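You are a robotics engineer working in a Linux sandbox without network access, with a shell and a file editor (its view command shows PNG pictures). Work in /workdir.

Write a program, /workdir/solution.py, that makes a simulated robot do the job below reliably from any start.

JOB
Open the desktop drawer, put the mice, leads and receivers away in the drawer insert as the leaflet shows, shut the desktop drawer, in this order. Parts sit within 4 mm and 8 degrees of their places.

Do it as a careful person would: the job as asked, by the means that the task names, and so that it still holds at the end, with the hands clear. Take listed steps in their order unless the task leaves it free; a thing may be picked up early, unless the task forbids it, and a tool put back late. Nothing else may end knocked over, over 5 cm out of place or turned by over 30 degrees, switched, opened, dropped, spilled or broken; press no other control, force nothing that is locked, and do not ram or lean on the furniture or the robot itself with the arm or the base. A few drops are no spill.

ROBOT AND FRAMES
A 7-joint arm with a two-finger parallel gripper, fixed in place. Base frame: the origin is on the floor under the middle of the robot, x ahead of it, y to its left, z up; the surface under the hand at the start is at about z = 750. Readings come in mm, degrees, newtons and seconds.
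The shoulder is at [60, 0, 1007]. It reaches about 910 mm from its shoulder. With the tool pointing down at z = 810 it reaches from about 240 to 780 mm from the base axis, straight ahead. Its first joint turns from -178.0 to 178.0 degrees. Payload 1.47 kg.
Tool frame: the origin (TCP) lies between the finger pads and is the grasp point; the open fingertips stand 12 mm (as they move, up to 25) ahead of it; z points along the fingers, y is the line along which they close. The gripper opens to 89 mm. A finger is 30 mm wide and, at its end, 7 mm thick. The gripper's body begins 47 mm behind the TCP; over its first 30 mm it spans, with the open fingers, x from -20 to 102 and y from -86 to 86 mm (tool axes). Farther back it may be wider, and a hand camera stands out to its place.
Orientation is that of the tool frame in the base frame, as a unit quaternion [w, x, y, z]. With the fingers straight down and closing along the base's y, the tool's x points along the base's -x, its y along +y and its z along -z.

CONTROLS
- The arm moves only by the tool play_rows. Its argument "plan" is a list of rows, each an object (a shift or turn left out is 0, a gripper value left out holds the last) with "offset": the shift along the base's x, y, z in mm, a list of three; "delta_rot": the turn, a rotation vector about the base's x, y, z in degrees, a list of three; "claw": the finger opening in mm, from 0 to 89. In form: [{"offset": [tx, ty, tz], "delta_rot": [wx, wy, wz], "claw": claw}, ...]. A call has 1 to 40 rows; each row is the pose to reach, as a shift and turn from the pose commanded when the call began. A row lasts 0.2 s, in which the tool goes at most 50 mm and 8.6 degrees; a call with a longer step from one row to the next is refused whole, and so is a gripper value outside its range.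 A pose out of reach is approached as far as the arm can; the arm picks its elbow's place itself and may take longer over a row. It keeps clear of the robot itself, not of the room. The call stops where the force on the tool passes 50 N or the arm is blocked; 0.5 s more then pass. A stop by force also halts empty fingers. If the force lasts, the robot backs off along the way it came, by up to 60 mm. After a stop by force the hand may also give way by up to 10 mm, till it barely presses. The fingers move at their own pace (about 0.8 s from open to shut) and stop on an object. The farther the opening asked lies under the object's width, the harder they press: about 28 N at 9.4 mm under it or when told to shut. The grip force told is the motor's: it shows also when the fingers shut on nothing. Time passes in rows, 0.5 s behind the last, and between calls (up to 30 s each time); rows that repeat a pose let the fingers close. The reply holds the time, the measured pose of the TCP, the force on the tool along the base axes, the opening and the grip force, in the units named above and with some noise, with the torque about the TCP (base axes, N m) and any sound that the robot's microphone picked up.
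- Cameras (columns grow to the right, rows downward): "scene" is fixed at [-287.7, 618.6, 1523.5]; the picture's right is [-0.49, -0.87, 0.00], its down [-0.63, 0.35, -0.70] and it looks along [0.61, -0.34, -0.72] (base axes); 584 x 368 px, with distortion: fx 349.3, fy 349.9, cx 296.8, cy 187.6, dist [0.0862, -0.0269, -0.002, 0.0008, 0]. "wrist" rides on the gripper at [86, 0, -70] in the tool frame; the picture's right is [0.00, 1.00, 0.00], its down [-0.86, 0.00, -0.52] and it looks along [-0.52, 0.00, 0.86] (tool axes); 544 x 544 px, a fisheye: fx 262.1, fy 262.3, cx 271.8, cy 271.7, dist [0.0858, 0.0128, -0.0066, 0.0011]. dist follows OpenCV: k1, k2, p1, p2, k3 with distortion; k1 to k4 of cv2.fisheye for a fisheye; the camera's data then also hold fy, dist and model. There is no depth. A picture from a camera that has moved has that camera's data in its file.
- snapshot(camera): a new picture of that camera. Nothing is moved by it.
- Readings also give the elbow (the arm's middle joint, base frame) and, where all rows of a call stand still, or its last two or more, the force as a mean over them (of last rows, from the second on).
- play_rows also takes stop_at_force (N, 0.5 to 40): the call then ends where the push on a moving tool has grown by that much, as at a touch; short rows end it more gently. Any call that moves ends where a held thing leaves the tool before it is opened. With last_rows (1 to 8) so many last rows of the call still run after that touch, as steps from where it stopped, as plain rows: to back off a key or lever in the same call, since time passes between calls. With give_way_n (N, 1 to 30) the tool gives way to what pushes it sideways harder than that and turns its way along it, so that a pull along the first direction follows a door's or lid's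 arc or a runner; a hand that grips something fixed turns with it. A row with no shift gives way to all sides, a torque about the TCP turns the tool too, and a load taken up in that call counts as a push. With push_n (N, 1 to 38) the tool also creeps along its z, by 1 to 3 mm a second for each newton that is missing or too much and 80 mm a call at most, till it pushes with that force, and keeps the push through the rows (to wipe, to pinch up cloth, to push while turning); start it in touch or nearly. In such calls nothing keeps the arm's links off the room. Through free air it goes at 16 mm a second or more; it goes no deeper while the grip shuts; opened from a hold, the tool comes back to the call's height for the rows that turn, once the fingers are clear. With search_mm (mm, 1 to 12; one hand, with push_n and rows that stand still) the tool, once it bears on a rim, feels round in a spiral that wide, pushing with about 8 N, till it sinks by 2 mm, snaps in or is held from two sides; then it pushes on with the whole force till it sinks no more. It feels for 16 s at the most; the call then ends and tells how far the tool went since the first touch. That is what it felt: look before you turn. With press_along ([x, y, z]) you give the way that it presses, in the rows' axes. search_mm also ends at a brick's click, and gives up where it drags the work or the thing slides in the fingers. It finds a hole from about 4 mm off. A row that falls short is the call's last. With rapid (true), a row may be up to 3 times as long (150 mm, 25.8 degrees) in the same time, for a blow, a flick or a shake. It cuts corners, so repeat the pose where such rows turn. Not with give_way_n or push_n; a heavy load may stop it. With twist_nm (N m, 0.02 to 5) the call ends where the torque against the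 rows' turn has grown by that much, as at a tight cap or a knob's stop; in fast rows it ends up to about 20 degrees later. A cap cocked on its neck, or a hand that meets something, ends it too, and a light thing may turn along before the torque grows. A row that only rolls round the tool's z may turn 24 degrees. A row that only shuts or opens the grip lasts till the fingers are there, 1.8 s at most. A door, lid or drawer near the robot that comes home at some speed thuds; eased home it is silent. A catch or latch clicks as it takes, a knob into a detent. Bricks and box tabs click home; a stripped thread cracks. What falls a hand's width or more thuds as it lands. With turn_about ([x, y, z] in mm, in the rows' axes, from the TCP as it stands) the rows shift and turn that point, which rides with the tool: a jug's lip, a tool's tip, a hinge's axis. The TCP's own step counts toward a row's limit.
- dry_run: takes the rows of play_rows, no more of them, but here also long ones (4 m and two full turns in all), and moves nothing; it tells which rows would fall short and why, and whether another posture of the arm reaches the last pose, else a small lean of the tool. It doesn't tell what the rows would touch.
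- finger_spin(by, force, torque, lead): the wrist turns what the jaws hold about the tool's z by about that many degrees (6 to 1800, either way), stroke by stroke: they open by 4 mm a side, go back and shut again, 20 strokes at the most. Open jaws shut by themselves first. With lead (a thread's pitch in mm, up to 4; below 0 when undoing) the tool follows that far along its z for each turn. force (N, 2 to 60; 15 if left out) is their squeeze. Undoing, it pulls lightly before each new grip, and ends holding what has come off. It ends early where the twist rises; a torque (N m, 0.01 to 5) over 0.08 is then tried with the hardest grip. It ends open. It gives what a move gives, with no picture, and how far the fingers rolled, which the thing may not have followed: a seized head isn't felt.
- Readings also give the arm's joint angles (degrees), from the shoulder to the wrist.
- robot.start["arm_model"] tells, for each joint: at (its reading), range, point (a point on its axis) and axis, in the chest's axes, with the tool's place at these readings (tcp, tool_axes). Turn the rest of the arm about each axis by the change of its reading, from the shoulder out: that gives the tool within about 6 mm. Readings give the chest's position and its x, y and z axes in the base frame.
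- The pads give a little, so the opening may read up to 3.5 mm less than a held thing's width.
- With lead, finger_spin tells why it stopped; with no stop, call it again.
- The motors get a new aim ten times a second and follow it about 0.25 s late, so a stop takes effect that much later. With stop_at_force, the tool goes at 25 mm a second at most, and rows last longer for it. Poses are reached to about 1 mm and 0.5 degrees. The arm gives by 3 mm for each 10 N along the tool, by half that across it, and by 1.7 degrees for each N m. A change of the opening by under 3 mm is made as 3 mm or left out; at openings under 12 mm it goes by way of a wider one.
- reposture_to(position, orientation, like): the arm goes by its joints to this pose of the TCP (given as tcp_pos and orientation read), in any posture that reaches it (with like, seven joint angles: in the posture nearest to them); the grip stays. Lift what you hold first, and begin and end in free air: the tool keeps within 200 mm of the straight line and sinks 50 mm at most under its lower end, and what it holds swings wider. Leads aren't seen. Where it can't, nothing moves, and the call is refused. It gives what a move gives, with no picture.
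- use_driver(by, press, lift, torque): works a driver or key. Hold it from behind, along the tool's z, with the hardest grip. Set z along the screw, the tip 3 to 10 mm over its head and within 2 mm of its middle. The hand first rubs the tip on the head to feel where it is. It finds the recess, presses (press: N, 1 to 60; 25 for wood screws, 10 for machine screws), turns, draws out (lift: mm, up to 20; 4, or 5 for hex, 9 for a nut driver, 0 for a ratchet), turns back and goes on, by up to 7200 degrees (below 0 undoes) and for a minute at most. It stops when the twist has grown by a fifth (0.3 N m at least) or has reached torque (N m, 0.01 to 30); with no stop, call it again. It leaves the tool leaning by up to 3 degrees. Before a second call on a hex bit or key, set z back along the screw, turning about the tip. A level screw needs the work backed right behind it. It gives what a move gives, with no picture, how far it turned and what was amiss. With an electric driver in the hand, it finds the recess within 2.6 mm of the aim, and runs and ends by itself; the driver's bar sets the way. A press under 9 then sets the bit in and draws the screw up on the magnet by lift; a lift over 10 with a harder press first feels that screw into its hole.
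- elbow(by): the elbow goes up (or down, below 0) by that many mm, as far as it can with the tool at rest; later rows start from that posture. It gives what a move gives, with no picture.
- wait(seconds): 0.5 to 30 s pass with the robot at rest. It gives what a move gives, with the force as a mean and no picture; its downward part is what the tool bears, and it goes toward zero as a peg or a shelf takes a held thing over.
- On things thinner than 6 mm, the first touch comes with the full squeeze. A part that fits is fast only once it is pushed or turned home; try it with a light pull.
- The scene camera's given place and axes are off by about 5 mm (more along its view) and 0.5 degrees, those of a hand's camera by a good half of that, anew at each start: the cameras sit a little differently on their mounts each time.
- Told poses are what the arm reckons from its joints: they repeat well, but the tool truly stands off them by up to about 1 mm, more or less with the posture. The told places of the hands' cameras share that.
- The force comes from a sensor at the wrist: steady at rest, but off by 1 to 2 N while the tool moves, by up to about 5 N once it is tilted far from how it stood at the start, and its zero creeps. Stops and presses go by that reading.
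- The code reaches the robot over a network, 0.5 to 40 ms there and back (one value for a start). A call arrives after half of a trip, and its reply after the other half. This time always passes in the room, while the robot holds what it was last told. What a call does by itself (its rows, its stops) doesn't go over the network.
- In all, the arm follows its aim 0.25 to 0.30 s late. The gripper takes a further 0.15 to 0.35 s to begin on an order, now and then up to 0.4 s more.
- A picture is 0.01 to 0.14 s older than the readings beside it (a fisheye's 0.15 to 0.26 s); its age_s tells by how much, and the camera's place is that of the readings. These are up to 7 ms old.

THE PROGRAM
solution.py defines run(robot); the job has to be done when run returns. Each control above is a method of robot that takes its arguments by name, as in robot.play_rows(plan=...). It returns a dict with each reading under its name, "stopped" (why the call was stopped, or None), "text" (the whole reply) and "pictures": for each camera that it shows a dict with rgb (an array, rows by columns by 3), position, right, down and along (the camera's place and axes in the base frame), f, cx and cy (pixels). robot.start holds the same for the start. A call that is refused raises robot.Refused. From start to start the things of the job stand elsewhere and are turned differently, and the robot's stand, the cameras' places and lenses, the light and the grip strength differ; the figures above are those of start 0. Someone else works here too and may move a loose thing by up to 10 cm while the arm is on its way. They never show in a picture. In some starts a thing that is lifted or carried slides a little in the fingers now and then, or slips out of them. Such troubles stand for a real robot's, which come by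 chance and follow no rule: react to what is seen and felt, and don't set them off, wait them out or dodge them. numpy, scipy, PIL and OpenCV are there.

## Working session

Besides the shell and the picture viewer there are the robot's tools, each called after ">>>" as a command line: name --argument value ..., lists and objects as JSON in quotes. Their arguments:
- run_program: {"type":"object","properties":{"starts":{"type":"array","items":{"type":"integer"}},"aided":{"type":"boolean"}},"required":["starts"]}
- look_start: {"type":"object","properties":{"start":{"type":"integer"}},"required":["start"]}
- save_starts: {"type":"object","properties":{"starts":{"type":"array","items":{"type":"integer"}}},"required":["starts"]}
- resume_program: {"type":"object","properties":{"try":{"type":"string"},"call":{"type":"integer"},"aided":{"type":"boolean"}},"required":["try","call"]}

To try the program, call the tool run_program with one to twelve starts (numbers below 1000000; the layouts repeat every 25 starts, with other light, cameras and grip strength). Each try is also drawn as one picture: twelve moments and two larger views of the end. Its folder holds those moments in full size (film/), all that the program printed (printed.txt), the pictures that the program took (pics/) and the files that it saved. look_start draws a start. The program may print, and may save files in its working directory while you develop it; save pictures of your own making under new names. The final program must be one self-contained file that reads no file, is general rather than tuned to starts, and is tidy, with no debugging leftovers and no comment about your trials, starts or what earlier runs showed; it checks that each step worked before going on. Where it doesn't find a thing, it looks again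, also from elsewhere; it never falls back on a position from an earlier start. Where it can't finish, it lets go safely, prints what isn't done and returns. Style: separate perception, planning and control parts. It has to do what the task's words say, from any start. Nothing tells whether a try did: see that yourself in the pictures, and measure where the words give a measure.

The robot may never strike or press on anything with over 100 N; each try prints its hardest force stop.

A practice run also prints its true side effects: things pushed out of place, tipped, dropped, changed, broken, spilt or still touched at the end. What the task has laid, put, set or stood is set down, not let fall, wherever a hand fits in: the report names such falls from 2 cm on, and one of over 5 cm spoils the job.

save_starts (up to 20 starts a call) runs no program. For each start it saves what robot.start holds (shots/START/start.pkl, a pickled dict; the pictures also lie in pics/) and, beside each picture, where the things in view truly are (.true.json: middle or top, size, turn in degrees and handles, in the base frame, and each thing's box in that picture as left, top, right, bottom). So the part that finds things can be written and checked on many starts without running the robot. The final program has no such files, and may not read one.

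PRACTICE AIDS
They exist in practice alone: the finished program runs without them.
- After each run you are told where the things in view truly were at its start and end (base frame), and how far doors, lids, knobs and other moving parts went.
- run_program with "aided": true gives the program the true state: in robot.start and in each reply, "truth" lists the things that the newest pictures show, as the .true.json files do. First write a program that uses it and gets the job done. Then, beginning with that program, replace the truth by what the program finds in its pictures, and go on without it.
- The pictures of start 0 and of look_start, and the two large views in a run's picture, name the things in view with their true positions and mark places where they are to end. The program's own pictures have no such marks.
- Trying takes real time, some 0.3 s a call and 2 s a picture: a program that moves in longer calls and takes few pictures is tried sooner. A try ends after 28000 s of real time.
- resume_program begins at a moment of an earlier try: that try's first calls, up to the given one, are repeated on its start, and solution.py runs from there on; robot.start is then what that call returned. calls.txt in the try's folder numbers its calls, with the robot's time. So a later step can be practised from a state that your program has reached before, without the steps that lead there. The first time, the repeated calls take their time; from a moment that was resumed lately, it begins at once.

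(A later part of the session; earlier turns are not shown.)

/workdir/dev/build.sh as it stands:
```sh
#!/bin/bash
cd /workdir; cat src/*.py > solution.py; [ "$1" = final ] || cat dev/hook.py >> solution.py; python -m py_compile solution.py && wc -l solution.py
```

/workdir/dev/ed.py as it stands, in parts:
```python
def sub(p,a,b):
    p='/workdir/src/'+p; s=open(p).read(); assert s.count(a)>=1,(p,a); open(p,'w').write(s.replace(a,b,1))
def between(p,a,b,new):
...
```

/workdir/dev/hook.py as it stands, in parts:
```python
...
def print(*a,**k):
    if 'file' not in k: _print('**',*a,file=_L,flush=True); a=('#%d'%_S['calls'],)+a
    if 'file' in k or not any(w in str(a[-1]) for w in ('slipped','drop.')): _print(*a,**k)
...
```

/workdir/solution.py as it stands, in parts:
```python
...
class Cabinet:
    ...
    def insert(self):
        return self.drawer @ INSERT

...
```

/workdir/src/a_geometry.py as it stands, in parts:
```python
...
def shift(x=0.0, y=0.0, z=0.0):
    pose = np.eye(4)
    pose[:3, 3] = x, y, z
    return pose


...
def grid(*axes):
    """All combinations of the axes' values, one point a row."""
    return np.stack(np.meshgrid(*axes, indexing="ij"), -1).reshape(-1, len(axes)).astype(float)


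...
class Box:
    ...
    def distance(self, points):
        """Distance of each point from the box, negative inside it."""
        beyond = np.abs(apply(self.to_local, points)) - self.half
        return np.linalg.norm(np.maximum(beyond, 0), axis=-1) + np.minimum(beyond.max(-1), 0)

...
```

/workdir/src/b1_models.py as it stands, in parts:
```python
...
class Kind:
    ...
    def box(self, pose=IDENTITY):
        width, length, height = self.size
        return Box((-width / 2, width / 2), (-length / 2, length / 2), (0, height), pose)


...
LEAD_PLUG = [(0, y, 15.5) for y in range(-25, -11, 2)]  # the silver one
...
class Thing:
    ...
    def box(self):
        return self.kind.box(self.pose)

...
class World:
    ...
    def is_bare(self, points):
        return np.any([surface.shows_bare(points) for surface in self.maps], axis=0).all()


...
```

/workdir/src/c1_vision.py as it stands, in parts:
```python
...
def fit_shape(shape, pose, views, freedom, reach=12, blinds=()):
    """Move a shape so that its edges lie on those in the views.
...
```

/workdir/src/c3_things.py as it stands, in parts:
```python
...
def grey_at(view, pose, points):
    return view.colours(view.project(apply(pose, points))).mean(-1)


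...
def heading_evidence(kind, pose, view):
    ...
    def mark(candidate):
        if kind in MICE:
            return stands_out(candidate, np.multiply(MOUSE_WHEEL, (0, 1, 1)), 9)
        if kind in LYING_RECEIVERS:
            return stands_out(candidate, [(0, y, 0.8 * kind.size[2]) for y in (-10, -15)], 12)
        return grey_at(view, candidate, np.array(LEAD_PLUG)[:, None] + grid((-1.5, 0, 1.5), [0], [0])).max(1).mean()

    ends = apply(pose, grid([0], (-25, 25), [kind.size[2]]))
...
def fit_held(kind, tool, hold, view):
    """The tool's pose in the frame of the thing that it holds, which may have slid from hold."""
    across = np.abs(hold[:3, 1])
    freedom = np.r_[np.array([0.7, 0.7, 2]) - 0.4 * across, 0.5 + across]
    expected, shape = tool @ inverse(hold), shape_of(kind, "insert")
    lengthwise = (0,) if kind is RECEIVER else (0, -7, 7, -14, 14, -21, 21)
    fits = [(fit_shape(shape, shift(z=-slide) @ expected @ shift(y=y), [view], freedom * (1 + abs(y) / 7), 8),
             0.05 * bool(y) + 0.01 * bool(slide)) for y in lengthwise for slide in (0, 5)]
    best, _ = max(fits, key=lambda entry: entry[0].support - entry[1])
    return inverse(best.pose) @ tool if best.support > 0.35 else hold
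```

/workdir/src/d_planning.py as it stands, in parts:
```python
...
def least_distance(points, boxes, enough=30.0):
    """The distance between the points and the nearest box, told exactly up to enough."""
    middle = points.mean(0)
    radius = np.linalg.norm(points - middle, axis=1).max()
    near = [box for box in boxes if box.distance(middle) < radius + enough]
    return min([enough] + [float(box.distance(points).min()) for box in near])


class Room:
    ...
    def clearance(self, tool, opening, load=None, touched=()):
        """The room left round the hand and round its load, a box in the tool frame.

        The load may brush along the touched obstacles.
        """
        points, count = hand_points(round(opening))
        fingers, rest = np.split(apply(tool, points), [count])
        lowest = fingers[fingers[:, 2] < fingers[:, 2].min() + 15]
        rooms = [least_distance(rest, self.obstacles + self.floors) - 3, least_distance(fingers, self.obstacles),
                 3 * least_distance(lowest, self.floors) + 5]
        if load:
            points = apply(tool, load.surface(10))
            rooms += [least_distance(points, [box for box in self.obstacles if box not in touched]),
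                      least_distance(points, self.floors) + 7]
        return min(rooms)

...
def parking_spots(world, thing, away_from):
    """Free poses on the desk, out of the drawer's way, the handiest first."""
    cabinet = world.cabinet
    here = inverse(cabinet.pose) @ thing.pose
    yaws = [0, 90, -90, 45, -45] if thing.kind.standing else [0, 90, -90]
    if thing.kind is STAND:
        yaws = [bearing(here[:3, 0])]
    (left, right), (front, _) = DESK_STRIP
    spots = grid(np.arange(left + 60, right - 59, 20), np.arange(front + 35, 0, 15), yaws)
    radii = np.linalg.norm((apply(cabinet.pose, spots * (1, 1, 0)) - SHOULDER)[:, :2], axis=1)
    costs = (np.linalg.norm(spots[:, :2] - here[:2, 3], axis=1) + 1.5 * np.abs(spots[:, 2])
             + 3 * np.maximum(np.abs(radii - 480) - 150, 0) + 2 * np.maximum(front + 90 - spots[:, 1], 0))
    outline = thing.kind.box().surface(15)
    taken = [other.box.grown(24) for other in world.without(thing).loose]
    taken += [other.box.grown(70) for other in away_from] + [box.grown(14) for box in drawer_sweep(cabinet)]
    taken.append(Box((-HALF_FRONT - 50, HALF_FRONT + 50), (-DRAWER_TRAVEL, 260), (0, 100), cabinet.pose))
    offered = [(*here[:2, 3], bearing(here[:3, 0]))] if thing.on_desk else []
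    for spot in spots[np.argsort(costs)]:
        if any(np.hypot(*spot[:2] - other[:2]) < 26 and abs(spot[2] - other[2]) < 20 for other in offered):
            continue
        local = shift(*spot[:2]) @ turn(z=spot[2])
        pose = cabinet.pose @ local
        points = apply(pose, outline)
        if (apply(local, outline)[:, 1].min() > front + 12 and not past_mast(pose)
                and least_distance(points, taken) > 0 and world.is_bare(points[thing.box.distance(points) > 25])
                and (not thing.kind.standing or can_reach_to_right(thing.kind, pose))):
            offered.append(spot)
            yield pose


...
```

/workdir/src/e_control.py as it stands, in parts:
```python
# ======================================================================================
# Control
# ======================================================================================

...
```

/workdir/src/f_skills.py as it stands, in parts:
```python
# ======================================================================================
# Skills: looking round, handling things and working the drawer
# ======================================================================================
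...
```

```bash
cd /workdir && cat src/g_job.py; cat dev/hook.py
```

```text
# ======================================================================================
# The job
# ======================================================================================

MOST_STEPS = 110
MOST_TROUBLES = 30
MOST_IN_A_ROW = 9  # of troubles
AJAR = 60.0        # to here the drawer goes back when something is too close to it to be gripped


class Job:
    """Chooses each step by what is known, and looks at everything anew after a trouble."""

    def __init__(self, robot):
        self.arm = Arm(robot)
        self.lookout = Lookout(self.arm, Cameras(robot, self.arm))
        self.handler = Handler(self.arm, self.lookout)
        self.world = None
        self.just_surveyed = False
        self.in_a_row = 0       # troubles since the last step that went well
        self.last_resorts = itertools.cycle(itertools.permutations((self.drag, self.unpack_neighbour)))
        self.stand_home = None  # where the stand has to go back to

    def do(self):
        troubles = 0
        for _ in range(MOST_STEPS):
            try:
                if self.in_a_row and self.world and not self.just_surveyed:
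                    self.survey()
                step = self.next_step()
                if step is None:
                    return
                step()
                self.in_a_row = 0
            except Trouble as trouble:
                troubles, self.in_a_row, self.just_surveyed = troubles + 1, self.in_a_row + 1, False
                self.handler.free_hand(self.world)
                enough = troubles == MOST_TROUBLES or self.in_a_row == MOST_IN_A_ROW
                print(f"{'Giving up' if enough else 'Looking again'}, as {trouble}.")
                if enough:
                    return

    def next_step(self):
        world = self.world
        if world is None:
            return self.find_cabinet
        if world.astray():
            return self.rescue
        if not all(place.filled for place in world.places):
            return self.stow_next if world.cabinet.is_open else self.open_drawer
        if world.cabinet.opened != 0:
            return self.shut_drawer
        return None if self.stand_home is None else self.return_stand

    def find_cabinet(self):
        self.world = self.lookout.find_cabinet()
        self.just_surveyed = True

    def survey(self):
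        self.lookout.survey(self.world)
        self.just_surveyed = True

    def carry_out(self, transfer):
        """Do the transfer, and see how a thing that had fallen has come to lie."""
        self.just_surveyed, thing = False, transfer.thing
        had_fallen = thing.kind.standing or thing in self.world.astray()
        if self.handler.carry_out(self.world, transfer) and had_fallen:
            self.survey()

    def move_drawer(self, opened):
        self.just_surveyed = False
        self.handler.move_drawer(self.world, opened)

    def park(self, things):
        transfer = plan_making_room(self.world, things)
        if transfer:
            for stand in self.world.all_loose(STAND):
                if self.stand_home is None and stand.box.distance(transfer.thing.middle) < 15:
                    self.stand_home = stand.pose
            self.carry_out(transfer)
        return bool(transfer)

    def draw_drawer_back(self, things):
        world = self.world
        outside = [thing for thing in things if not world.cabinet.contains(thing.middle)]
        helps = world.cabinet.is_open and bool(plan_making_room(world.with_drawer_at(AJAR), outside))
        if helps:
            self.move_drawer(AJAR)
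            self.survey()
        return helps

    def drag(self, things):
        plans = (plan_drag(self.world, thing) for thing in self.world.movable()
                 if thing in things and thing.kind is not STAND)
        drag = next(filter(None, plans), None)
        if drag:
            self.handler.drag(self.world, drag)
            self.survey()
        return bool(drag)

    def unpack_neighbour(self, things):
        place = place_to_empty(self.world, things)
        if place:
            self.world.unpack(place)
        return bool(place)

    def make_room(self, things):
        """Lay one of the things where it can be gripped well, or bring that a step nearer."""
        means = [self.park, self.draw_drawer_back, *next(self.last_resorts)]
        if self.in_a_row % 3 == 2 and not things[0].on_desk:  # gripping it where it lies has failed
            means.insert(0, self.drag)
        if not any(attempt(things) for attempt in means):
            raise Trouble(f"there is no room to grip the {things[0].kind.name}")

    def rescue(self):
        self.make_room(self.world.astray())

    def open_drawer(self):
        """Take one thing out of the drawer's way or, once it is seen to be clear, open the drawer."""
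        world = self.world
        if world.cabinet.opened == 0 and world.missing():
            raise Trouble(f"a {world.missing()[0].name} is not to be seen")
        things = in_the_way(world)
        if any(blocks_drawer(world.cabinet, thing) for thing in things):
            self.make_room(things)
            return
        if self.park(things):
            return
        if not self.just_surveyed:
            self.survey()
            return
        self.move_drawer(DRAWER_TRAVEL)
        if world.missing():
            self.survey()
        else:
            self.lookout.check_drawer(world)

    def stow_next(self):
        world = self.world
        kind = next(kind for kind in STOWING_ORDER if world.empty_places(kind))
        things = world.all_loose(kind)
        if not things:
            raise Trouble(f"a {kind.name} is not to be seen")
        transfer = cheapest(plan_stowing(world, thing) for thing in things)
        if transfer:
            self.carry_out(transfer)
        else:
            self.make_room(things)

    def shut_drawer(self):
        world = self.world
        if not world.cabinet.is_open:
            self.move_drawer(DRAWER_TRAVEL)
        self.lookout.check_drawer(world)
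        if not (world.cabinet.is_open and all(place.filled for place in world.places)):
            raise Trouble("not everything is seen to sit in its place")
        self.move_drawer(0)

    def return_stand(self):
        for stand in self.world.all_loose(STAND):
            home = self.stand_home
            if gap(stand.pose, home)[1] > 90:
                home = home @ END_FOR_END
            distance, angle = gap(stand.pose, home)
            if distance < 15 and angle < 10:
                self.stand_home = None
                return
            transfer = plan_transfer(self.world, stand, home)
            if transfer:
                self.carry_out(transfer)
                self.survey()
                return
        raise Trouble("the stand can't be put back")

    def withdraw(self):
        if self.world:
            with contextlib.suppress(Trouble):
                Driver(self.arm).go(self.world, vantage(self.world.cabinet, *FRONT_VANTAGE))

    def left_undone(self):
        if self.world is None:
            return ["the whole job"]
        undone = [f"putting away a {place.kind.name}" for place in self.world.places if not place.filled]
        if self.world.cabinet.opened != 0:
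            undone.append("shutting the drawer")
        if self.stand_home is not None:
            undone.append("putting the receiver stand back")
        return undone


def run(robot):
    job = Job(robot)
    job.do()
    job.withdraw()
    undone = job.left_undone()
    print(f"Not done: {', '.join(undone)}." if undone else "Everything is put away and the drawer is shut.")


# ---------------- DEV HOOK ----------------
import pickle as _pk, sys as _sys, time as _time, traceback as _tb
np.set_printoptions(suppress=True,linewidth=200,precision=1)
_L=open('log.txt','w'); _S={'n':0,'truth':None,'t':0,'calls':0}
def _log(*a): print(*a,file=_L,flush=True)
def _vec(T): return np.r_[T[:3,3],Rotation.from_matrix(T[:3,:3]).as_rotvec(degrees=True)]
def _kn(k): return k.name+('' if not k.standing else str((*FALLEN,LEAD_ON_BACK).index(k)))
def _who():
    f=_sys._getframe(2);n=[]
    while f and len(n)<6:
        if not f.f_code.co_name.startswith(('_','<')): n.append(f.f_code.co_name)
        f=f.f_back
    return '<'.join(n)
_call=Arm.call
def _c(self,control,aim=None,**a):
    _S['calls']+=1
    try: _call(self,control,aim,**a)
    finally:
        r=self._r
        _log('#%d'%_S['calls'],'t%.0f'%r['t'],_who(),len(a.get('plan',[])),self.pose[:3,3],'' if aim is None else 'e%s'%(self.pose-aim)[:3,3],'w',self.opening,'g',r['grasp_force'],'F',r['force'],'j',np.round(r['joint angles']).astype(int),self.stopped or '', (r['text'][r['text'].find('sound'):][:60] if 'sound' in r['text'] else ''))
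Arm.call=_c
_note=Arm.note
def _n(self,r): self._r=r; _note(self,r)
Arm.note=_n
def _p(self,camera):
    r=self.robot.snapshot(camera=camera); _S['n']+=1; _S['calls']+=1; _S['truth']=r.get('truth')
    J=_S.get('job');W=J and J.world
    st=W and dict(cab=(W.cabinet.pose,W.cabinet.leaflet,W.cabinet.opened),loose=[(_kn(t.kind),t.pose) for t in W.loose],filled=[p.filled for p in W.places])
    _pk.dump(dict(picture=r['pictures'][camera],truth=r.get('truth'),tool=self.arm.pose,opening=self.arm.opening,mount=self.mount,who=_who(),state=st,call=_S['calls'],extra=_S.get('extra')),open('p%03d.pkl'%_S['n'],'wb'))
    _log('#%d PIC %d'%(_S['calls'],_S['n']),_who(),'cpu %.0f'%_time.process_time())
    if W:
        C=inverse(W.cabinet.pose)
        for t in r.get('truth') or []:
            if t['name'] in _NM and t['tilt']>4 and 'survey' in _who():
                k=(t['name'],tuple(t['centre']),t['tilt'])
                if k not in _S: _S[k]=1;_log('    TRUE',t['name'],apply(C,t['centre']).round(),'yaw',round(wrap(t['yaw']-bearing(W.cabinet.pose[:3,0]))),'tilt',t['tilt'])
    return sharpened(r['pictures'][camera])
Cameras.picture=_p
_NM={'white travel mouse':WHITE_MOUSE,'black travel mouse':BLACK_MOUSE,'tied lead':LEAD,'white receiver':RECEIVER,'receiver stand':STAND}
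def _err(kind,pose):
    ts=[t for t in _S['truth'] or [] if _NM.get(t['name']) is kind]
    if not ts: return ''
    c=apply(pose,(0,0,kind.size[2]/2)); t=min(ts,key=lambda t:np.linalg.norm(t['centre']-c))
    T=shift(*t['centre'])@turn(z=t['yaw']-(90 if kind is STAND else 0))
    e=_vec(inverse(T)@pose@shift(z=kind.size[2]/2))
    if kind in (STAND,RECEIVER): e[5]=(wrap(bearing(pose[:3,0])-bearing(T[:3,0]))+90)%180-90; e[3:5]=0
    return 'err '+str(e)
def _wrap(name,show):
    f=globals()[name]
    def g(*a,**k):
        r=f(*a,**k)
        try: _log('   ',name,show(r,*a))
        except Exception as e: _log('   ',name,'?',e)
        return r
    globals()[name]=g
_wrap('fit_held',lambda r,kind,tool,hold,*a: None if r is None else '%s change %s prior %s post %s'%(kind.name,_vec(hold@inverse(r)),_err(kind,tool@inverse(hold)),_err(kind,tool@inverse(r))))
_wrap('locate_pockets',lambda r,W,*a:'fit_insert change %s'%(_vec(inverse(W.cabinet.insert)@r.insert)));_wrap('locate_drawer',lambda r,W,*a:'%.1f change %s'%(r.opened,_vec(inverse(W.cabinet.insert)@r.insert)[[0,1,5]]))
_wrap('find_camera_mount',lambda r,p,m: r is not None and _vec(inverse(m)@r))
_wrap('plug_depth',lambda r,*a:'%.1f'%r)
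_sv=Lookout.survey
def _survey(self,W,*a):
    _sv(self,W,*a);C=inverse(W.cabinet.pose)
    _log('    SURVEY',''.join('01'[int(p.filled)] for p in W.places),' '.join((_kn(t.kind)[0] if t.kind is not STAND else 'S')+(_kn(t.kind)[-1] if t.kind.standing else '')+('' if t.on_desk else '^%d'%np.degrees(np.arccos(min(t.pose[2,2],1))))+'(%d,%d,%d)'%tuple(apply(C,t.middle).round()) for t in W.loose),'MISSING' if W.missing() else '')
Lookout.survey=_survey
_wrap('receivers_in',lambda r,*a:len(r))
_wrap('fit_cabinet',lambda r,*a:r is not None and _vec(r))
_ft=fit_thing
def fit_thing(kind,pose,*a,**k):
    r=_ft(kind,pose,*a,**k)
    if _sys._getframe(1).f_code.co_name not in('find_things','find_strays','receivers_in'): _log('    fit',_kn(kind),'%.2f seen %.2f'%(r.support,r.seen),'change',_vec(inverse(pose)@r.pose)[[0,1,5]],_err(kind,r.pose))
    return r
_co=Handler.carry_out
def _carry(self,world,tr):
    _S['extra']=dict(kind=_kn(tr.thing.kind),hold=tr.grip.hold,goal=tr.goal,place=tr.place and world.places.index(tr.place))
    h=tr.grip.hold;C=inverse(world.cabinet.pose)
    _log('== TRANSFER',_kn(tr.thing.kind),_vec(C@tr.thing.pose)[[0,1,5]],'->',_vec(C@tr.goal)[[0,1,5]],'place' if tr.place else 'desk','az%d lean%d cost %.1f'%(bearing(h[:3,0]),round(np.degrees(np.arcsin(h[2,0]))),tr.cost))
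    return _co(self,world,tr)
Handler.carry_out=_carry
_fi=Handler.feel_in
def _f(self,tool,place):
    n=_S['calls'];r=_fi(self,tool,place);d=self.arm.pose[:3,3]-tool[:3,3]
    _log('    feel_in',place.kind.name,r,'probes',(_S['calls']-n)//2,'at',np.array([d@tool[:3,0],d@tool[:3,1],d[2]]));return r
Handler.feel_in=_f
_ji=Job.__init__
def _j(self,robot): _S['job']=None; _ji(self,robot); _S['job']=self
Job.__init__=_j
_print=print
def print(*a,**k):
    if 'file' not in k: _print('**',*a,file=_L,flush=True); a=('#%d'%_S['calls'],)+a
    if 'file' in k or not any(w in str(a[-1]) for w in ('slipped','drop.')): _print(*a,**k)
_run=run
def run(robot):
    t0=_time.time()
    try: _run(robot)
    except Exception: _print(_tb.format_exc()[-250:]); _log(_tb.format_exc())
    _print('calls',_S['calls'],'pics',_S['n'],'cpu %.0f wall %.0f'%(_time.process_time(),_time.time()-t0))
_dg=Handler.drag
def _drag(self,W,d):
    C=inverse(W.cabinet.pose);_log('== DRAG',apply(C,d.tool[:3,3]).round(),(C[:3,:3]@d.way).round());_dg(self,W,d)
Handler.drag=_drag
_up=World.unpack
def _unp(self,p): _log('== UNPACK',self.places.index(p));_up(self,p)
World.unpack=_unp
```

```bash
cd /workdir && cp -r src dev/src_bak6 && cat src/*.py > /tmp/final.py && (python -m pyflakes /tmp/final.py 2>&1 | head; true) && awk 'length>108{print FILENAME":"FNR": "length}' src/*.py; python - <<'E'
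import ast,re,collections
s=open('/tmp/final.py').read()
t=ast.parse(s)
names=[]
for n in ast.walk(t):
    if isinstance(n,(ast.FunctionDef,ast.ClassDef)): names.append(n.name)
for n in t.body:
    if isinstance(n,ast.Assign):
        for x in ast.walk(n.targets[0]):
            if isinstance(x,ast.Name): names.append(x.id)
    if isinstance(n,(ast.Import,ast.ImportFrom)):
        names+= [a.asname or a.name for a in n.names]
for k in sorted(set(names)):
    if len(re.findall(r'\b'+k+r'\b',s))<2: print('unused',k)
# unused args
for n in ast.walk(t):
    if isinstance(n,ast.FunctionDef):
        used={x.id for x in ast.walk(n) if isinstance(x,ast.Name)}
        for a in n.args.args:
            if a.arg not in used and a.arg!='self': print('unused arg',n.name,a.arg)
E
cat dev/ver.py; cat dev/smoke.py | head -60
```

```text
python3.13: No module named pyflakes
src/c3_things.py:55: 116
src/c3_things.py:314: 110
src/c4_tumbled.py:5: 109
src/c4_tumbled.py:27: 109
src/d_planning.py:119: 113
src/d_planning.py:156: 109
src/d_planning.py:225: 109
src/d_planning.py:311: 109
src/d_planning.py:411: 109
src/d_planning.py:471: 112
src/f_skills.py:160: 110
# ver.py run...: true errors of the parts at the last drawer check (aided runs)
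from rec import *
for run in sys.argv[1:]:
  for d in sorted(glob.glob('/workdir/runs/%s*'%run)):
    fs=sorted(glob.glob(d+'/p[0-9]*.pkl')); last=[]
    for f in fs[::-1]:
        r=pickle.load(open(f,'rb'))
        if 'check_drawer' in r['who']: last.append(r)
        if len(last)==2: break
    T={}
    for r in last:
        for t in r['truth'] or []: T[(t['name'],tuple(np.round(t['centre'],-1)))]=t
    dr=[t for t in T.values() if t['name']=='desktop drawer']
    cab=Cabinet(*last[0]['state']['cab']); out=[]
    ins=[t for t in T.values() if 'insert' in t['name']]
    I=cab.insert
    if ins: I=shift(*ins[0]['centre'][:2],777)@turn(z=bearing(I[:3,0])+(wrap(ins[0]['yaw']-bearing(I[:3,0]))+45)%90-45)
    for p in places_for([WHITE_MOUSE]*2+[BLACK_MOUSE]*2):
        P=I@p.local@shift(z=p.kind.size[2]/2)
        c=[t for t in T.values() if NM.get(t['name']) is p.kind]
        if not c: out.append('none');continue
        t=min(c,key=lambda t:np.linalg.norm(t['centre']-P[:3,3])); e=apply(inverse(P),t['centre']); a=wrap(t['yaw']-bearing(P[:3,0]))
        out.append('%s %.1f z%.1f %.0f°'%(p.kind.name[0],np.hypot(*e[:2]),e[2],a))
    print(os.path.basename(d),'ins' if ins else 'est',' | '.join(out))
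# smoke.py [run] [pics]: runs solution.py on a kinematic stand-in that replays a run's pictures
import sys,os,glob,pickle,tempfile,numpy as np
from scipy.spatial.transform import Rotation as R
run=sys.argv[1] if len(sys.argv)>1 else '031_start124';N=int(sys.argv[2]) if len(sys.argv)>2 else 30
recs=[pickle.load(open(f,'rb')) for f in sorted(glob.glob('/workdir/runs/%s/p[0-9]*.pkl'%run))[:N]]
os.chdir(tempfile.mkdtemp());G={'__name__':'solution'};exec(compile(open('/workdir/solution.py').read(),'solution.py','exec'),G)
class Robot:
    class Refused(Exception): pass
    def __init__(s):
        s.T=recs[0]['tool'].copy();s.w=89.;s.g=0;s.j=[0,0,0,0,0,0,0];s.start=s.r();c=s.T@recs[0]['mount']
        s.start['pictures']={'wrist':dict(position=c[:3,3],right=c[:3,0],down=c[:3,1],along=c[:3,2])}
    def r(s,st=None):
        x,y,z,w=R.from_matrix(s.T[:3,:3]).as_quat();s.j[6]=G['wrist_roll'](s.T)
        return {'t':0,'tcp_pos':s.T[:3,3].tolist(),'orientation':[w,x,y,z],'gripper_width':s.w,'grasp_force':s.g,'force':[0,0,0],'joint angles':list(s.j),'stopped':st,'text':''}
    def snapshot(s,camera):
        if not recs: print('SMOKE OK');os._exit(0)
        r=recs.pop(0);return {'pictures':{camera:r['picture']},'truth':r['truth']}
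    def reposture_to(s,position,orientation,like=None):
        s.T[:3,3]=position;s.T[:3,:3]=R.from_quat([*orientation[1:],orientation[0]]).as_matrix();return s.r()
    def elbow(s,by): return s.r()
    def play_rows(s,plan,stop_at_force=None):
        p=plan[-1];st=None
        if 'claw' in p:
            shut=sys._getframe(1).f_back.f_back.f_code.co_name=='shut_on' or sys._getframe(2).f_code.co_name=='shut_on'
            s.w,s.g=((p['claw']+12 if p['claw'] else 10),28) if shut else (p['claw'],0)
        o=np.array(p.get('offset',[0,0,0.]));L=np.linalg.norm(o)
        if stop_at_force and L/len(plan)<1.6 and L>8: o=o*(L-(10 if stop_at_force==9 else 15 if L>26 and L<28 else 3))/L;st='touch'
        s.T[:3,3]+=o;s.T[:3,:3]=R.from_rotvec(p.get('delta_rot',[0,0,0]),degrees=True).as_matrix()@s.T[:3,:3];return s.r(st)
G['run'](Robot())
```

```bash
cd /workdir && cat dev/ed.py && python - <<'E'
import re
def sub(f,a,b):
    p='/workdir/src/'+f; s=open(p).read(); assert s.count(a)==1,(f,a,s.count(a)); open(p,'w').write(s.replace(a,b))
sub('c3_things.py','''        return grey_at(view, candidate, np.array(LEAD_PLUG)[:, None] + grid((-1.5, 0, 1.5), [0], [0])).max(1).mean()
''','''        plug = np.array(LEAD_PLUG)[:, None] + grid((-1.5, 0, 1.5), [0], [0])
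        return grey_at(view, candidate, plug).max(1).mean()
''')
sub('c3_things.py','''    fits = [(fit_shape(shape, shift(z=-slide) @ expected @ shift(y=y), [view], freedom * (1 + abs(y) / 7), 8),
             0.05 * bool(y) + 0.01 * bool(slide)) for y in lengthwise for slide in (0, 5)]
    best, _ = max(fits, key=lambda entry: entry[0].support - entry[1])
''','''    fits = []
    for y, drop in itertools.product(lengthwise, (0, 5)):
        start = shift(z=-drop) @ expected @ shift(y=y)
        fit = fit_shape(shape, start, [view], freedom * (1 + abs(y) / 7), reach=8)
        fits.append((fit.support - 0.05 * bool(y) - 0.01 * bool(drop), fit))
    _, best = max(fits, key=lambda entry: entry[0])
''')
sub('d_planning.py','''        rooms = [least_distance(rest, self.obstacles + self.floors) - 3, least_distance(fingers, self.obstacles),
                 3 * least_distance(lowest, self.floors) + 5]
''','''        rooms = [least_distance(rest, self.obstacles + self.floors) - 3,
                 least_distance(fingers, self.obstacles),
                 3 * least_distance(lowest, self.floors) + 5]
''')
sub('d_planning.py','''                and least_distance(points, taken) > 0 and world.is_bare(points[thing.box.distance(points) > 25])
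''','''                and least_distance(points, taken) > 0
                and world.is_bare(points[thing.box.distance(points) > 25])
''')
sub('e_control.py','# Control\n','# Control: the arm and the cameras\n')
sub('f_skills.py','# Skills: looking round','# Control: looking round')
E
grep -n "def do" -A22 src/g_job.py | head -5
```

```text
def sub(p,a,b):
    p='/workdir/src/'+p; s=open(p).read(); assert s.count(a)>=1,(p,a); open(p,'w').write(s.replace(a,b,1))
def between(p,a,b,new):
    p='/workdir/src/'+p; s=open(p).read(); i=s.index(a); j=s.index(b,i) if b else len(s); open(p,'w').write(s[:i]+new+s[j:])
26:    def do(self):
27-        troubles = 0
28-        for _ in range(MOST_STEPS):
29-            try:
30-                if self.in_a_row and self.world and not self.just_surveyed:
```

```bash
cd /workdir && python - <<'E'
import sys; sys.path.insert(0,'dev')
from ed import *
sub('g_job.py','''            except Trouble as trouble:
''','''            except (Trouble, ValueError, cv2.error) as trouble:  # a fit may break down on an odd picture
''')
E
dev/build.sh && python -u dev/smoke.py 031_start124 24 | tail -3; dev/build.sh final && awk 'length>110' solution.py | wc -l; grep -n -i -E "open\(|pickle|truth|start[0-9]|debug|TODO" solution.py; cp solution.py dev/final_v1.py
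```

```text
2517 solution.py
#112 Looking again, as the white mouse doesn't sit in its place.
SMOKE OK
2412 solution.py
0
387:    def is_open(self):
```

>>> run_program --starts '[300,301,302,303,304,305,306,307,308,309,310,311]' --aided false

```text
start 300: the program ran to its end; ended at 474 s after 241 calls; force stops 0; side effects: none; picture: runs/044_start300/film.png
truly, at the start (base frame, mm): desktop drawer middle [532.0, 490.0, 780.0], slid to 0.0 (shut 0.0, open 165.0); white travel mouse middle [81.0, 520.0, 766.0], turned 22.0 degrees; white travel mouse middle [355.0, 370.0, 766.0], turned -63.0 degrees; black travel mouse middle [445.0, 56.0, 766.0], turned 71.0 degrees; black travel mouse middle [740.0, -31.0, 766.0], turned -115.0 degrees; tied lead middle [285.0, 272.0, 758.0], turned 62.0 degrees; white receiver middle [109.0, 405.0, 775.0], turned -37.0 degrees; tied lead middle [505.0, 330.0, 758.0], turned -158.0 degrees; white receiver middle [144.0, 378.0, 775.0], turned -37.0 degrees; leaflet middle [575.0, 533.0, 971.0], turned -45.0 degrees; receiver stand middle [126.0, 392.0, 760.0], turned -37.0 degrees
truly, at the end (base frame, mm): desktop drawer middle [532.0, 490.0, 780.0], slid to -0.0 (shut 0.0, open 165.0); leaflet middle [575.0, 533.0, 971.0], turned -45.0 degrees; receiver stand middle [127.0, 391.0, 760.0], turned -37.0 degrees
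truly, parts that move: desktop drawer slides from 0 (shut) to 165 (open) mm: 0 at the start, 0 to 165 on the way, -0 at the end
Everything is put away and the drawer is shut.

start 301: the program ran to its end; ended at 734 s after 376 calls; force stops 0; side effects: none; picture: runs/044_start301/film.png
truly, at the start (base frame, mm): desktop drawer middle [603.0, 490.0, 780.0], slid to 0.0 (shut 0.0, open 165.0); white travel mouse middle [328.0, 538.0, 766.0], turned -1.0 degrees; white travel mouse middle [458.0, 441.0, 766.0], turned 6.0 degrees; black travel mouse middle [730.0, 123.0, 766.0], turned -175.0 degrees; black travel mouse middle [614.0, 285.0, 766.0], turned -89.0 degrees; tied lead middle [523.0, 368.0, 758.0], turned -46.0 degrees; white receiver middle [177.0, 385.0, 775.0], turned -42.0 degrees; tied lead middle [572.0, 18.0, 758.0], turned 132.0 degrees; white receiver middle [209.0, 356.0, 775.0], turned -42.0 degrees; leaflet middle [646.0, 533.0, 971.0], turned -45.0 degrees
truly, at the end (base frame, mm): desktop drawer middle [603.0, 490.0, 780.0], slid to -0.0 (shut 0.0, open 165.0); leaflet middle [646.0, 533.0, 971.0], turned -45.0 degrees; receiver stand middle [193.0, 371.0, 760.0], turned -42.0 degrees
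truly, parts that move: desktop drawer slides from 0 (shut) to 165 (open) mm: 0 at the start, 0 to 165 on the way, -0 at the end
Looking again, as the thing slipped out of the fingers.
Everything is put away and the drawer is shut.

start 302: the program ran to its end; ended at 615 s after 306 calls; force stops 0; side effects: none; picture: runs/044_start302/film.png
truly, at the start (base frame, mm): desktop drawer middle [673.0, -80.0, 780.0], slid to 0.0 (shut 0.0, open 165.0); white travel mouse middle [434.0, 154.0, 766.0], turned 49.0 degrees; white travel mouse middle [324.0, 24.0, 766.0], turned -171.0 degrees; black travel mouse middle [332.0, -234.0, 766.0], turned -164.0 degrees; black travel mouse middle [382.0, -473.0, 766.0], turned -146.0 degrees; tied lead middle [516.0, -290.0, 758.0], turned 94.0 degrees; white receiver middle [459.0, 45.0, 775.0], turned -84.0 degrees; tied lead middle [530.0, -205.0, 758.0], turned 110.0 degrees; white receiver middle [464.0, 2.0, 775.0], turned -84.0 degrees; leaflet middle [733.0, -90.0, 971.0], turned -91.0 degrees
truly, at the end (base frame, mm): desktop drawer middle [673.0, -80.0, 780.0], slid to -0.0 (shut 0.0, open 165.0); receiver stand middle [461.0, 23.0, 760.0], turned -83.0 degrees; leaflet middle [733.0, -90.0, 971.0], turned -91.0 degrees
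truly, parts that move: desktop drawer slides from 0 (shut) to 165 (open) mm: 0 at the start, 0 to 165 on the way, -0 at the end
Everything is put away and the drawer is shut.

start 303: the program ran to its end; ended at 558 s after 285 calls; force stops 0; side effects: none; picture: runs/044_start303/film.png
truly, at the start (base frame, mm): desktop drawer middle [673.0, -30.0, 780.0], slid to 0.0 (shut 0.0, open 165.0); white travel mouse middle [533.0, 383.0, 766.0], turned -89.0 degrees; white travel mouse middle [424.0, -40.0, 766.0], turned -24.0 degrees; black travel mouse middle [581.0, -458.0, 766.0], turned -8.0 degrees; black travel mouse middle [424.0, -443.0, 766.0], turned 154.0 degrees; tied lead middle [489.0, -195.0, 758.0], turned -146.0 degrees; white receiver middle [348.0, 211.0, 775.0], turned -97.0 degrees; tied lead middle [531.0, 15.0, 758.0], turned 179.0 degrees; white receiver middle [343.0, 168.0, 775.0], turned -97.0 degrees; leaflet middle [734.0, -30.0, 971.0], turned -90.0 degrees
truly, at the end (base frame, mm): desktop drawer middle [673.0, -30.0, 780.0], slid to 0.0 (shut 0.0, open 165.0); leaflet middle [734.0, -30.0, 971.0], turned -90.0 degrees; receiver stand middle [346.0, 190.0, 760.0], turned -96.0 degrees
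truly, parts that move: desktop drawer slides from 0 (shut) to 165 (open) mm: 0 at the start, 0 to 165 on the way, 0 at the end; large binder clip handle turns from 0 (shut) to 32 (open) degrees: -0 at the start, -0 to -0 on the way, -0 at the end
Looking again, as the white mouse is no longer where it was.
Everything is put away and the drawer is shut.

start 304: the program ran to its end; ended at 675 s after 322 calls; force stops 0; side effects: none; picture: runs/044_start304/film.png
truly, at the start (base frame, mm): desktop drawer middle [638.0, 454.0, 780.0], slid to 0.0 (shut 0.0, open 165.0); white travel mouse middle [434.0, 354.0, 766.0], turned -32.0 degrees; white travel mouse middle [298.0, 521.0, 766.0], turned -161.0 degrees; black travel mouse middle [668.0, 228.0, 766.0], turned 6.0 degrees; black travel mouse middle [615.0, 84.0, 766.0], turned 65.0 degrees; tied lead middle [484.0, 240.0, 758.0], turned -80.0 degrees; white receiver middle [225.0, 418.0, 775.0], turned -57.0 degrees; tied lead middle [417.0, 146.0, 758.0], turned 63.0 degrees; white receiver middle [249.0, 381.0, 775.0], turned -57.0 degrees; receiver stand middle [237.0, 399.0, 760.0], turned -57.0 degrees
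truly, at the end (base frame, mm): desktop drawer middle [638.0, 454.0, 780.0], slid to 0.0 (shut 0.0, open 165.0); leaflet middle [684.0, 500.0, 971.0], turned -45.0 degrees; receiver stand middle [237.0, 399.0, 760.0], turned -57.0 degrees
truly, parts that move: desktop drawer slides from 0 (shut) to 165 (open) mm: 0 at the start, 0 to 165 on the way, 0 at the end
Looking again, as the white mouse is no longer where it was.
Everything is put away and the drawer is shut.

start 305: the program ran to its end; ended at 589 s after 296 calls; force stops 0; side effects: none; picture: runs/044_start305/film.png
truly, at the start (base frame, mm): desktop drawer middle [673.0, -30.0, 780.0], slid to 0.0 (shut 0.0, open 165.0); white travel mouse middle [489.0, 123.0, 766.0], turned 10.0 degrees; white travel mouse middle [589.0, 426.0, 766.0], turned 124.0 degrees; black travel mouse middle [471.0, -337.0, 766.0], turned 34.0 degrees; black travel mouse middle [471.0, -172.0, 766.0], turned -70.0 degrees; tied lead middle [336.0, -20.0, 758.0], turned 159.0 degrees; white receiver middle [302.0, 195.0, 775.0], turned -96.0 degrees; tied lead middle [347.0, -439.0, 758.0], turned 163.0 degrees; white receiver middle [297.0, 151.0, 775.0], turned -96.0 degrees
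truly, at the end (base frame, mm): desktop drawer middle [673.0, -30.0, 780.0], slid to 0.0 (shut 0.0, open 165.0); leaflet middle [734.0, -30.0, 971.0], turned -90.0 degrees; receiver stand middle [300.0, 173.0, 760.0], turned -96.0 degrees
truly, parts that move: desktop drawer slides from 0 (shut) to 165 (open) mm: 0 at the start, 0 to 165 on the way, 0 at the end
Looking again, as the black mouse has moved.
Everything is put away and the drawer is shut.

start 306: the program ran to its end; ended at 592 s after 289 calls; force stops 0; side effects: none; picture: runs/044_start306/film.png
truly, at the start (base frame, mm): desktop drawer middle [673.0, -80.0, 780.0], slid to 0.0 (shut 0.0, open 165.0); white travel mouse middle [358.0, 392.0, 766.0], turned -37.0 degrees; white travel mouse middle [369.0, 77.0, 766.0], turned 176.0 degrees; black travel mouse middle [329.0, -320.0, 766.0], turned -144.0 degrees; black travel mouse middle [474.0, -182.0, 766.0], turned 8.0 degrees; tied lead middle [558.0, 18.0, 758.0], turned -164.0 degrees; white receiver middle [355.0, 245.0, 775.0], turned -79.0 degrees; tied lead middle [389.0, -132.0, 758.0], turned 29.0 degrees; white receiver middle [364.0, 202.0, 775.0], turned -79.0 degrees; receiver stand middle [359.0, 223.0, 760.0], turned -79.0 degrees; leaflet middle [734.0, -69.0, 971.0], turned -89.0 degrees
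truly, at the end (base frame, mm): desktop drawer middle [673.0, -80.0, 780.0], slid to -0.0 (shut 0.0, open 165.0); leaflet middle [734.0, -69.0, 971.0], turned -89.0 degrees; receiver stand middle [359.0, 223.0, 760.0], turned -79.0 degrees
truly, parts that move: desktop drawer slides from 0 (shut) to 165 (open) mm: 0 at the start, 0 to 165 on the way, -0 at the end
Looking again, as the lead has moved.
Everything is put away and the drawer is shut.

start 307: the program ran to its end; ended at 553 s after 282 calls; force stops 0; side effects: none; picture: runs/044_start307/film.png
truly, at the start (base frame, mm): desktop drawer middle [603.0, 419.0, 780.0], slid to 0.0 (shut 0.0, open 165.0); white travel mouse middle [341.0, 393.0, 766.0], turned 83.0 degrees; white travel mouse middle [277.0, 635.0, 766.0], turned -65.0 degrees; black travel mouse middle [703.0, -76.0, 766.0], turned -28.0 degrees; black travel mouse middle [549.0, 154.0, 766.0], turned 63.0 degrees; tied lead middle [506.0, 32.0, 758.0], turned -82.0 degrees; white receiver middle [239.0, 259.0, 775.0], turned -38.0 degrees; tied lead middle [525.0, 342.0, 758.0], turned -138.0 degrees; white receiver middle [274.0, 232.0, 775.0], turned -38.0 degrees; receiver stand middle [257.0, 245.0, 760.0], turned -38.0 degrees; leaflet middle [628.0, 474.0, 971.0], turned -46.0 degrees
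truly, at the end (base frame, mm): desktop drawer middle [603.0, 419.0, 780.0], slid to -0.0 (shut 0.0, open 165.0); leaflet middle [628.0, 474.0, 971.0], turned -46.0 degrees; receiver stand middle [257.0, 245.0, 760.0], turned -38.0 degrees
truly, parts that move: desktop drawer slides from 0 (shut) to 165 (open) mm: 0 at the start, 0 to 165 on the way, -0 at the end
Looking again, as the black mouse has moved.
Everything is put away and the drawer is shut.

start 308: the program ran to its end; ended at 520 s after 265 calls; force stops 0; side effects: none; picture: runs/044_start308/film.png
truly, at the start (base frame, mm): desktop drawer middle [673.0, -130.0, 780.0], slid to 0.0 (shut 0.0, open 165.0); white travel mouse middle [530.0, -33.0, 766.0], turned 143.0 degrees; white travel mouse middle [403.0, 217.0, 766.0], turned -114.0 degrees; black travel mouse middle [376.0, -217.0, 766.0], turned -53.0 degrees; black travel mouse middle [606.0, -497.0, 766.0], turned 91.0 degrees; tied lead middle [400.0, -77.0, 758.0], turned -87.0 degrees; white receiver middle [381.0, 96.0, 775.0], turned -108.0 degrees; tied lead middle [415.0, -490.0, 758.0], turned -3.0 degrees; white receiver middle [368.0, 54.0, 775.0], turned -108.0 degrees; receiver stand middle [374.0, 75.0, 760.0], turned -108.0 degrees
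truly, at the end (base frame, mm): desktop drawer middle [673.0, -130.0, 780.0], slid to 0.0 (shut 0.0, open 165.0); leaflet middle [737.0, -100.0, 971.0], turned -89.0 degrees; receiver stand middle [374.0, 75.0, 760.0], turned -108.0 degrees
truly, parts that move: desktop drawer slides from 0 (shut) to 165 (open) mm: 0 at the start, 0 to 165 on the way, 0 at the end; large binder clip handle turns from 0 (shut) to 32 (open) degrees: -0 at the start, -0 to -0 on the way, -0 at the end
Everything is put away and the drawer is shut.

start 309: the program ran to its end; ended at 518 s after 250 calls; force stops 0; side effects: none; picture: runs/044_start309/film.png
truly, at the start (base frame, mm): desktop drawer middle [80.0, 672.0, 780.0], slid to 0.0 (shut 0.0, open 165.0); white travel mouse middle [5.0, 453.0, 766.0], turned -175.0 degrees; white travel mouse middle [-267.0, 490.0, 766.0], turned 117.0 degrees; black travel mouse middle [268.0, 379.0, 766.0], turned -135.0 degrees; black travel mouse middle [462.0, 535.0, 766.0], turned 157.0 degrees; tied lead middle [170.0, 536.0, 758.0], turned -25.0 degrees; white receiver middle [-148.0, 327.0, 775.0], turned 17.0 degrees; tied lead middle [160.0, 384.0, 758.0], turned 34.0 degrees; white receiver middle [-106.0, 340.0, 775.0], turned 17.0 degrees; leaflet middle [80.0, 734.0, 971.0], turned 0.0 degrees
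truly, at the end (base frame, mm): desktop drawer middle [80.0, 672.0, 780.0], slid to -0.0 (shut 0.0, open 165.0); leaflet middle [80.0, 734.0, 971.0], turned 0.0 degrees; receiver stand middle [-127.0, 334.0, 760.0], turned 17.0 degrees
truly, parts that move: desktop drawer slides from 0 (shut) to 165 (open) mm: 0 at the start, 0 to 165 on the way, -0 at the end
Everything is put away and the drawer is shut.

start 310: the program ran to its end; ended at 1016 s after 395 calls; force stops 0; side effects: none; picture: runs/044_start310/film.png
truly, at the start (base frame, mm): desktop drawer middle [673.0, -130.0, 780.0], slid to 0.0 (shut 0.0, open 165.0); white travel mouse middle [430.0, -97.0, 766.0], turned -107.0 degrees; white travel mouse middle [433.0, 369.0, 766.0], turned 19.0 degrees; black travel mouse middle [448.0, -217.0, 766.0], turned -76.0 degrees; black travel mouse middle [337.0, -580.0, 766.0], turned -156.0 degrees; tied lead middle [356.0, -308.0, 758.0], turned -175.0 degrees; white receiver middle [444.0, 208.0, 775.0], turned -76.0 degrees; tied lead middle [434.0, -466.0, 758.0], turned 150.0 degrees; white receiver middle [455.0, 165.0, 775.0], turned -76.0 degrees; receiver stand middle [449.0, 187.0, 760.0], turned -76.0 degrees
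truly, at the end (base frame, mm): desktop drawer middle [508.0, -130.0, 780.0], slid to 165.0 (shut 0.0, open 165.0); white travel mouse middle [538.0, -3.0, 784.0], turned -90.0 degrees; white travel mouse middle [464.0, 622.0, 766.0], turned 116.0 degrees; black travel mouse middle [339.0, -211.0, 766.0], turned -91.0 degrees; black travel mouse middle [337.0, -580.0, 766.0], turned -156.0 degrees; tied lead middle [356.0, -308.0, 758.0], turned -175.0 degrees; white receiver middle [408.0, 212.0, 775.0], turned -76.0 degrees; tied lead middle [434.0, -466.0, 758.0], turned 150.0 degrees; white receiver middle [418.0, 169.0, 775.0], turned -76.0 degrees; drawer insert middle [543.0, -130.0, 769.0], turned -90.0 degrees; leaflet middle [734.0, -123.0, 971.0], turned -91.0 degrees; receiver stand middle [413.0, 190.0, 760.0], turned -76.0 degrees
truly, parts that move: desktop drawer slides from 0 (shut) to 165 (open) mm: 0 at the start, 0 to 165 on the way, 165 at the end
Looking again, as the thing slipped out of the fingers.
Looking again, as the thing slipped out of the fingers.
Looking again, as a white mouse is not to be seen.
Looking again, as a white mouse is not to be seen.
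Looking again, as a white mouse is not to be seen.
Looking again, as a white mouse is not to be seen.
Looking again, as a white mouse is not to be seen.
Looking again, as a white mouse is not to be seen.
Looking again, as a white mouse is not to be seen.
Giving up, as a white mouse is not to be seen.
Not done: putting away a white mouse, putting away a black mouse, putting away a black mouse, putting away a lead, putting away a lead, putting away a receiver, putting away a receiver, shutting the drawer, putting the receiver stand back.

start 311: the program ran to its end; ended at 505 s after 252 calls; force stops 0; side effects: none; picture: runs/044_start311/film.png
truly, at the start (base frame, mm): desktop drawer middle [497.0, 525.0, 780.0], slid to 0.0 (shut 0.0, open 165.0); white travel mouse middle [241.0, 459.0, 766.0], turned 135.0 degrees; white travel mouse middle [62.0, 626.0, 766.0], turned 53.0 degrees; black travel mouse middle [531.0, 216.0, 766.0], turned 135.0 degrees; black travel mouse middle [521.0, 47.0, 766.0], turned -43.0 degrees; tied lead middle [657.0, 98.0, 758.0], turned 34.0 degrees; white receiver middle [70.0, 472.0, 775.0], turned -41.0 degrees; tied lead middle [429.0, 284.0, 758.0], turned -46.0 degrees; white receiver middle [103.0, 443.0, 775.0], turned -41.0 degrees; leaflet middle [544.0, 561.0, 971.0], turned -46.0 degrees
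truly, at the end (base frame, mm): desktop drawer middle [497.0, 525.0, 780.0], slid to -0.0 (shut 0.0, open 165.0); leaflet middle [544.0, 561.0, 971.0], turned -46.0 degrees; receiver stand middle [87.0, 456.0, 760.0], turned -41.0 degrees
truly, parts that move: desktop drawer slides from 0 (shut) to 165 (open) mm: 0 at the start, 0 to 165 on the way, -0 at the end
Looking again, as the thing slipped out of the fingers.
Everything is put away and the drawer is shut.
```

View /workdir/runs/044_start310/film.png

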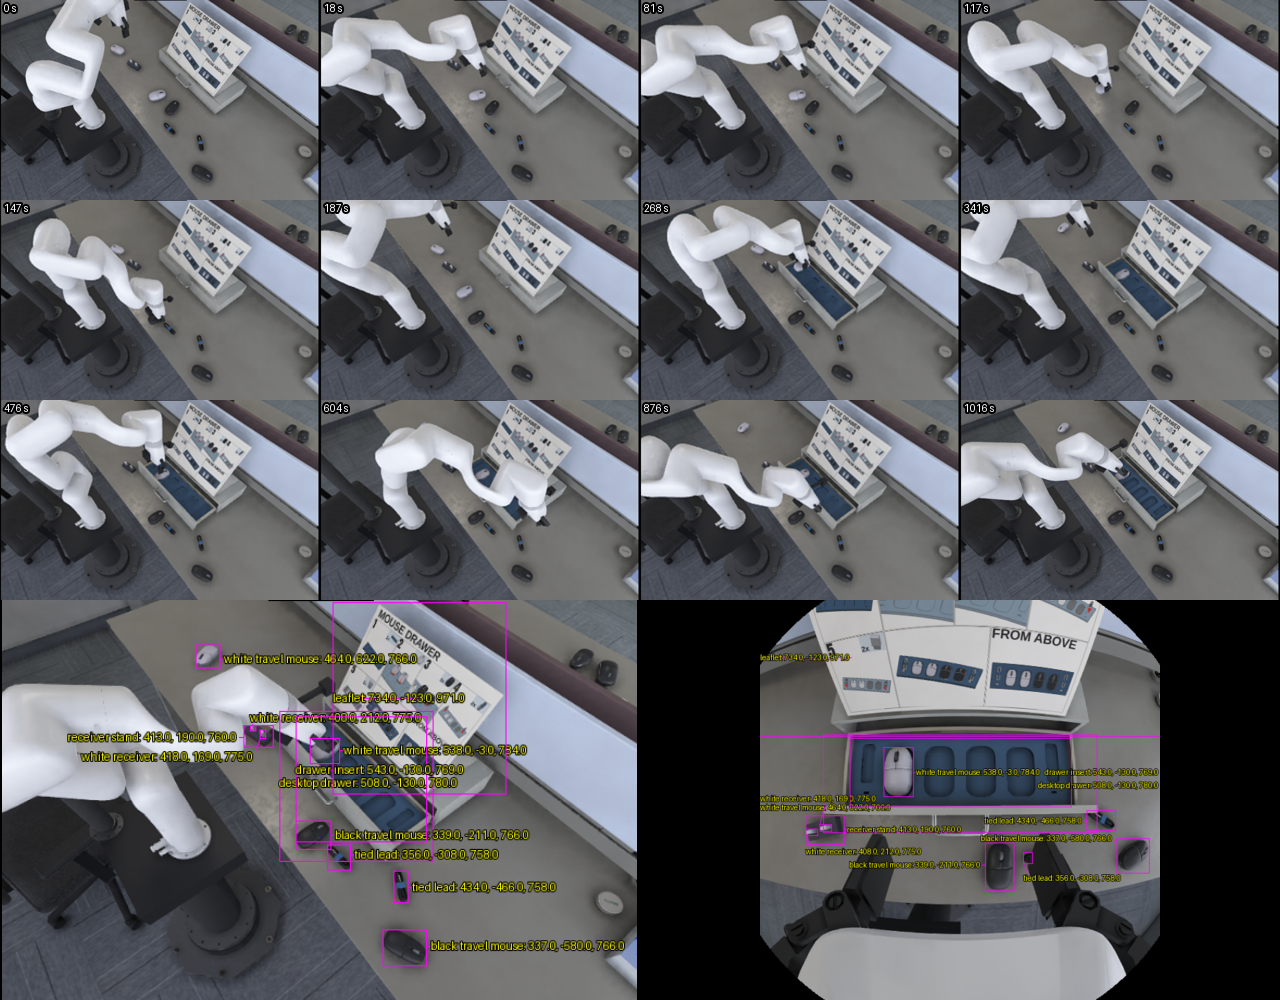

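```bash
cd /workdir; ls runs/044_start310; ls runs/044_start310/pics | wc -l; cut -c1-200 runs/044_start310/calls.txt | sed -n '95,175p'
```

```text
calls.txt
film
film.png
pics
printed.txt
solution.py
202
95 198.1 s snapshot
96 215.1 s play_rows
97 216.2 s elbow
98 220.4 s play_rows
99 222.0 s play_rows
100 225.0 s play_rows
101 226.7 s play_rows
102 233.7 s play_rows
103 236.5 s play_rows
104 238.1 s play_rows
105 239.8 s play_rows
106 245.2 s play_rows
107 247.2 s play_rows
108 247.2 s snapshot
109 249.8 s play_rows
110 249.8 s snapshot
111 252.0 s play_rows
112 253.8 s play_rows
113 255.4 s play_rows
114 255.4 s snapshot
115 257.0 s play_rows
116 260.0 s play_rows
117 260.0 s snapshot
118 261.8 s play_rows
119 263.2 s play_rows
120 264.8 s play_rows
121 267.8 s play_rows
122 269.3 s play_rows
123 269.3 s snapshot
124 271.1 s play_rows
125 274.4 s play_rows
126 275.9 s play_rows
127 277.7 s play_rows
128 277.7 s snapshot
129 279.0 s play_rows
130 284.1 s play_rows
131 285.6 s play_rows
132 285.6 s snapshot
133 287.3 s play_rows
134 290.1 s play_rows
135 290.1 s snapshot
136 291.9 s play_rows
137 293.1 s play_rows
138 294.6 s play_rows
139 295.5 s elbow
140 297.8 s play_rows
141 299.4 s play_rows
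142 300.2 s elbow
143 305.2 s play_rows
144 306.8 s play_rows
145 308.6 s play_rows
146 308.6 s snapshot
147 311.2 s play_rows
148 311.2 s snapshot
149 315.2 s play_rows
150 316.8 s play_rows
151 316.8 s snapshot
152 319.8 s play_rows
153 321.4 s play_rows
154 321.4 s snapshot
155 324.4 s play_rows
156 325.9 s play_rows
157 325.9 s snapshot
158 340.6 s elbow
159 342.4 s play_rows
160 344.0 s play_rows
161 344.0 s snapshot
162 344.9 s elbow
163 347.5 s play_rows
164 349.1 s play_rows
165 349.1 s snapshot
166 351.9 s play_rows
167 353.4 s play_rows
168 353.5 s snapshot
169 354.6 s elbow
170 357.2 s play_rows
171 358.8 s play_rows
172 358.8 s snapshot
173 391.6 s play_rows
174 393.1 s play_rows
175 393.1 s snapshot
```

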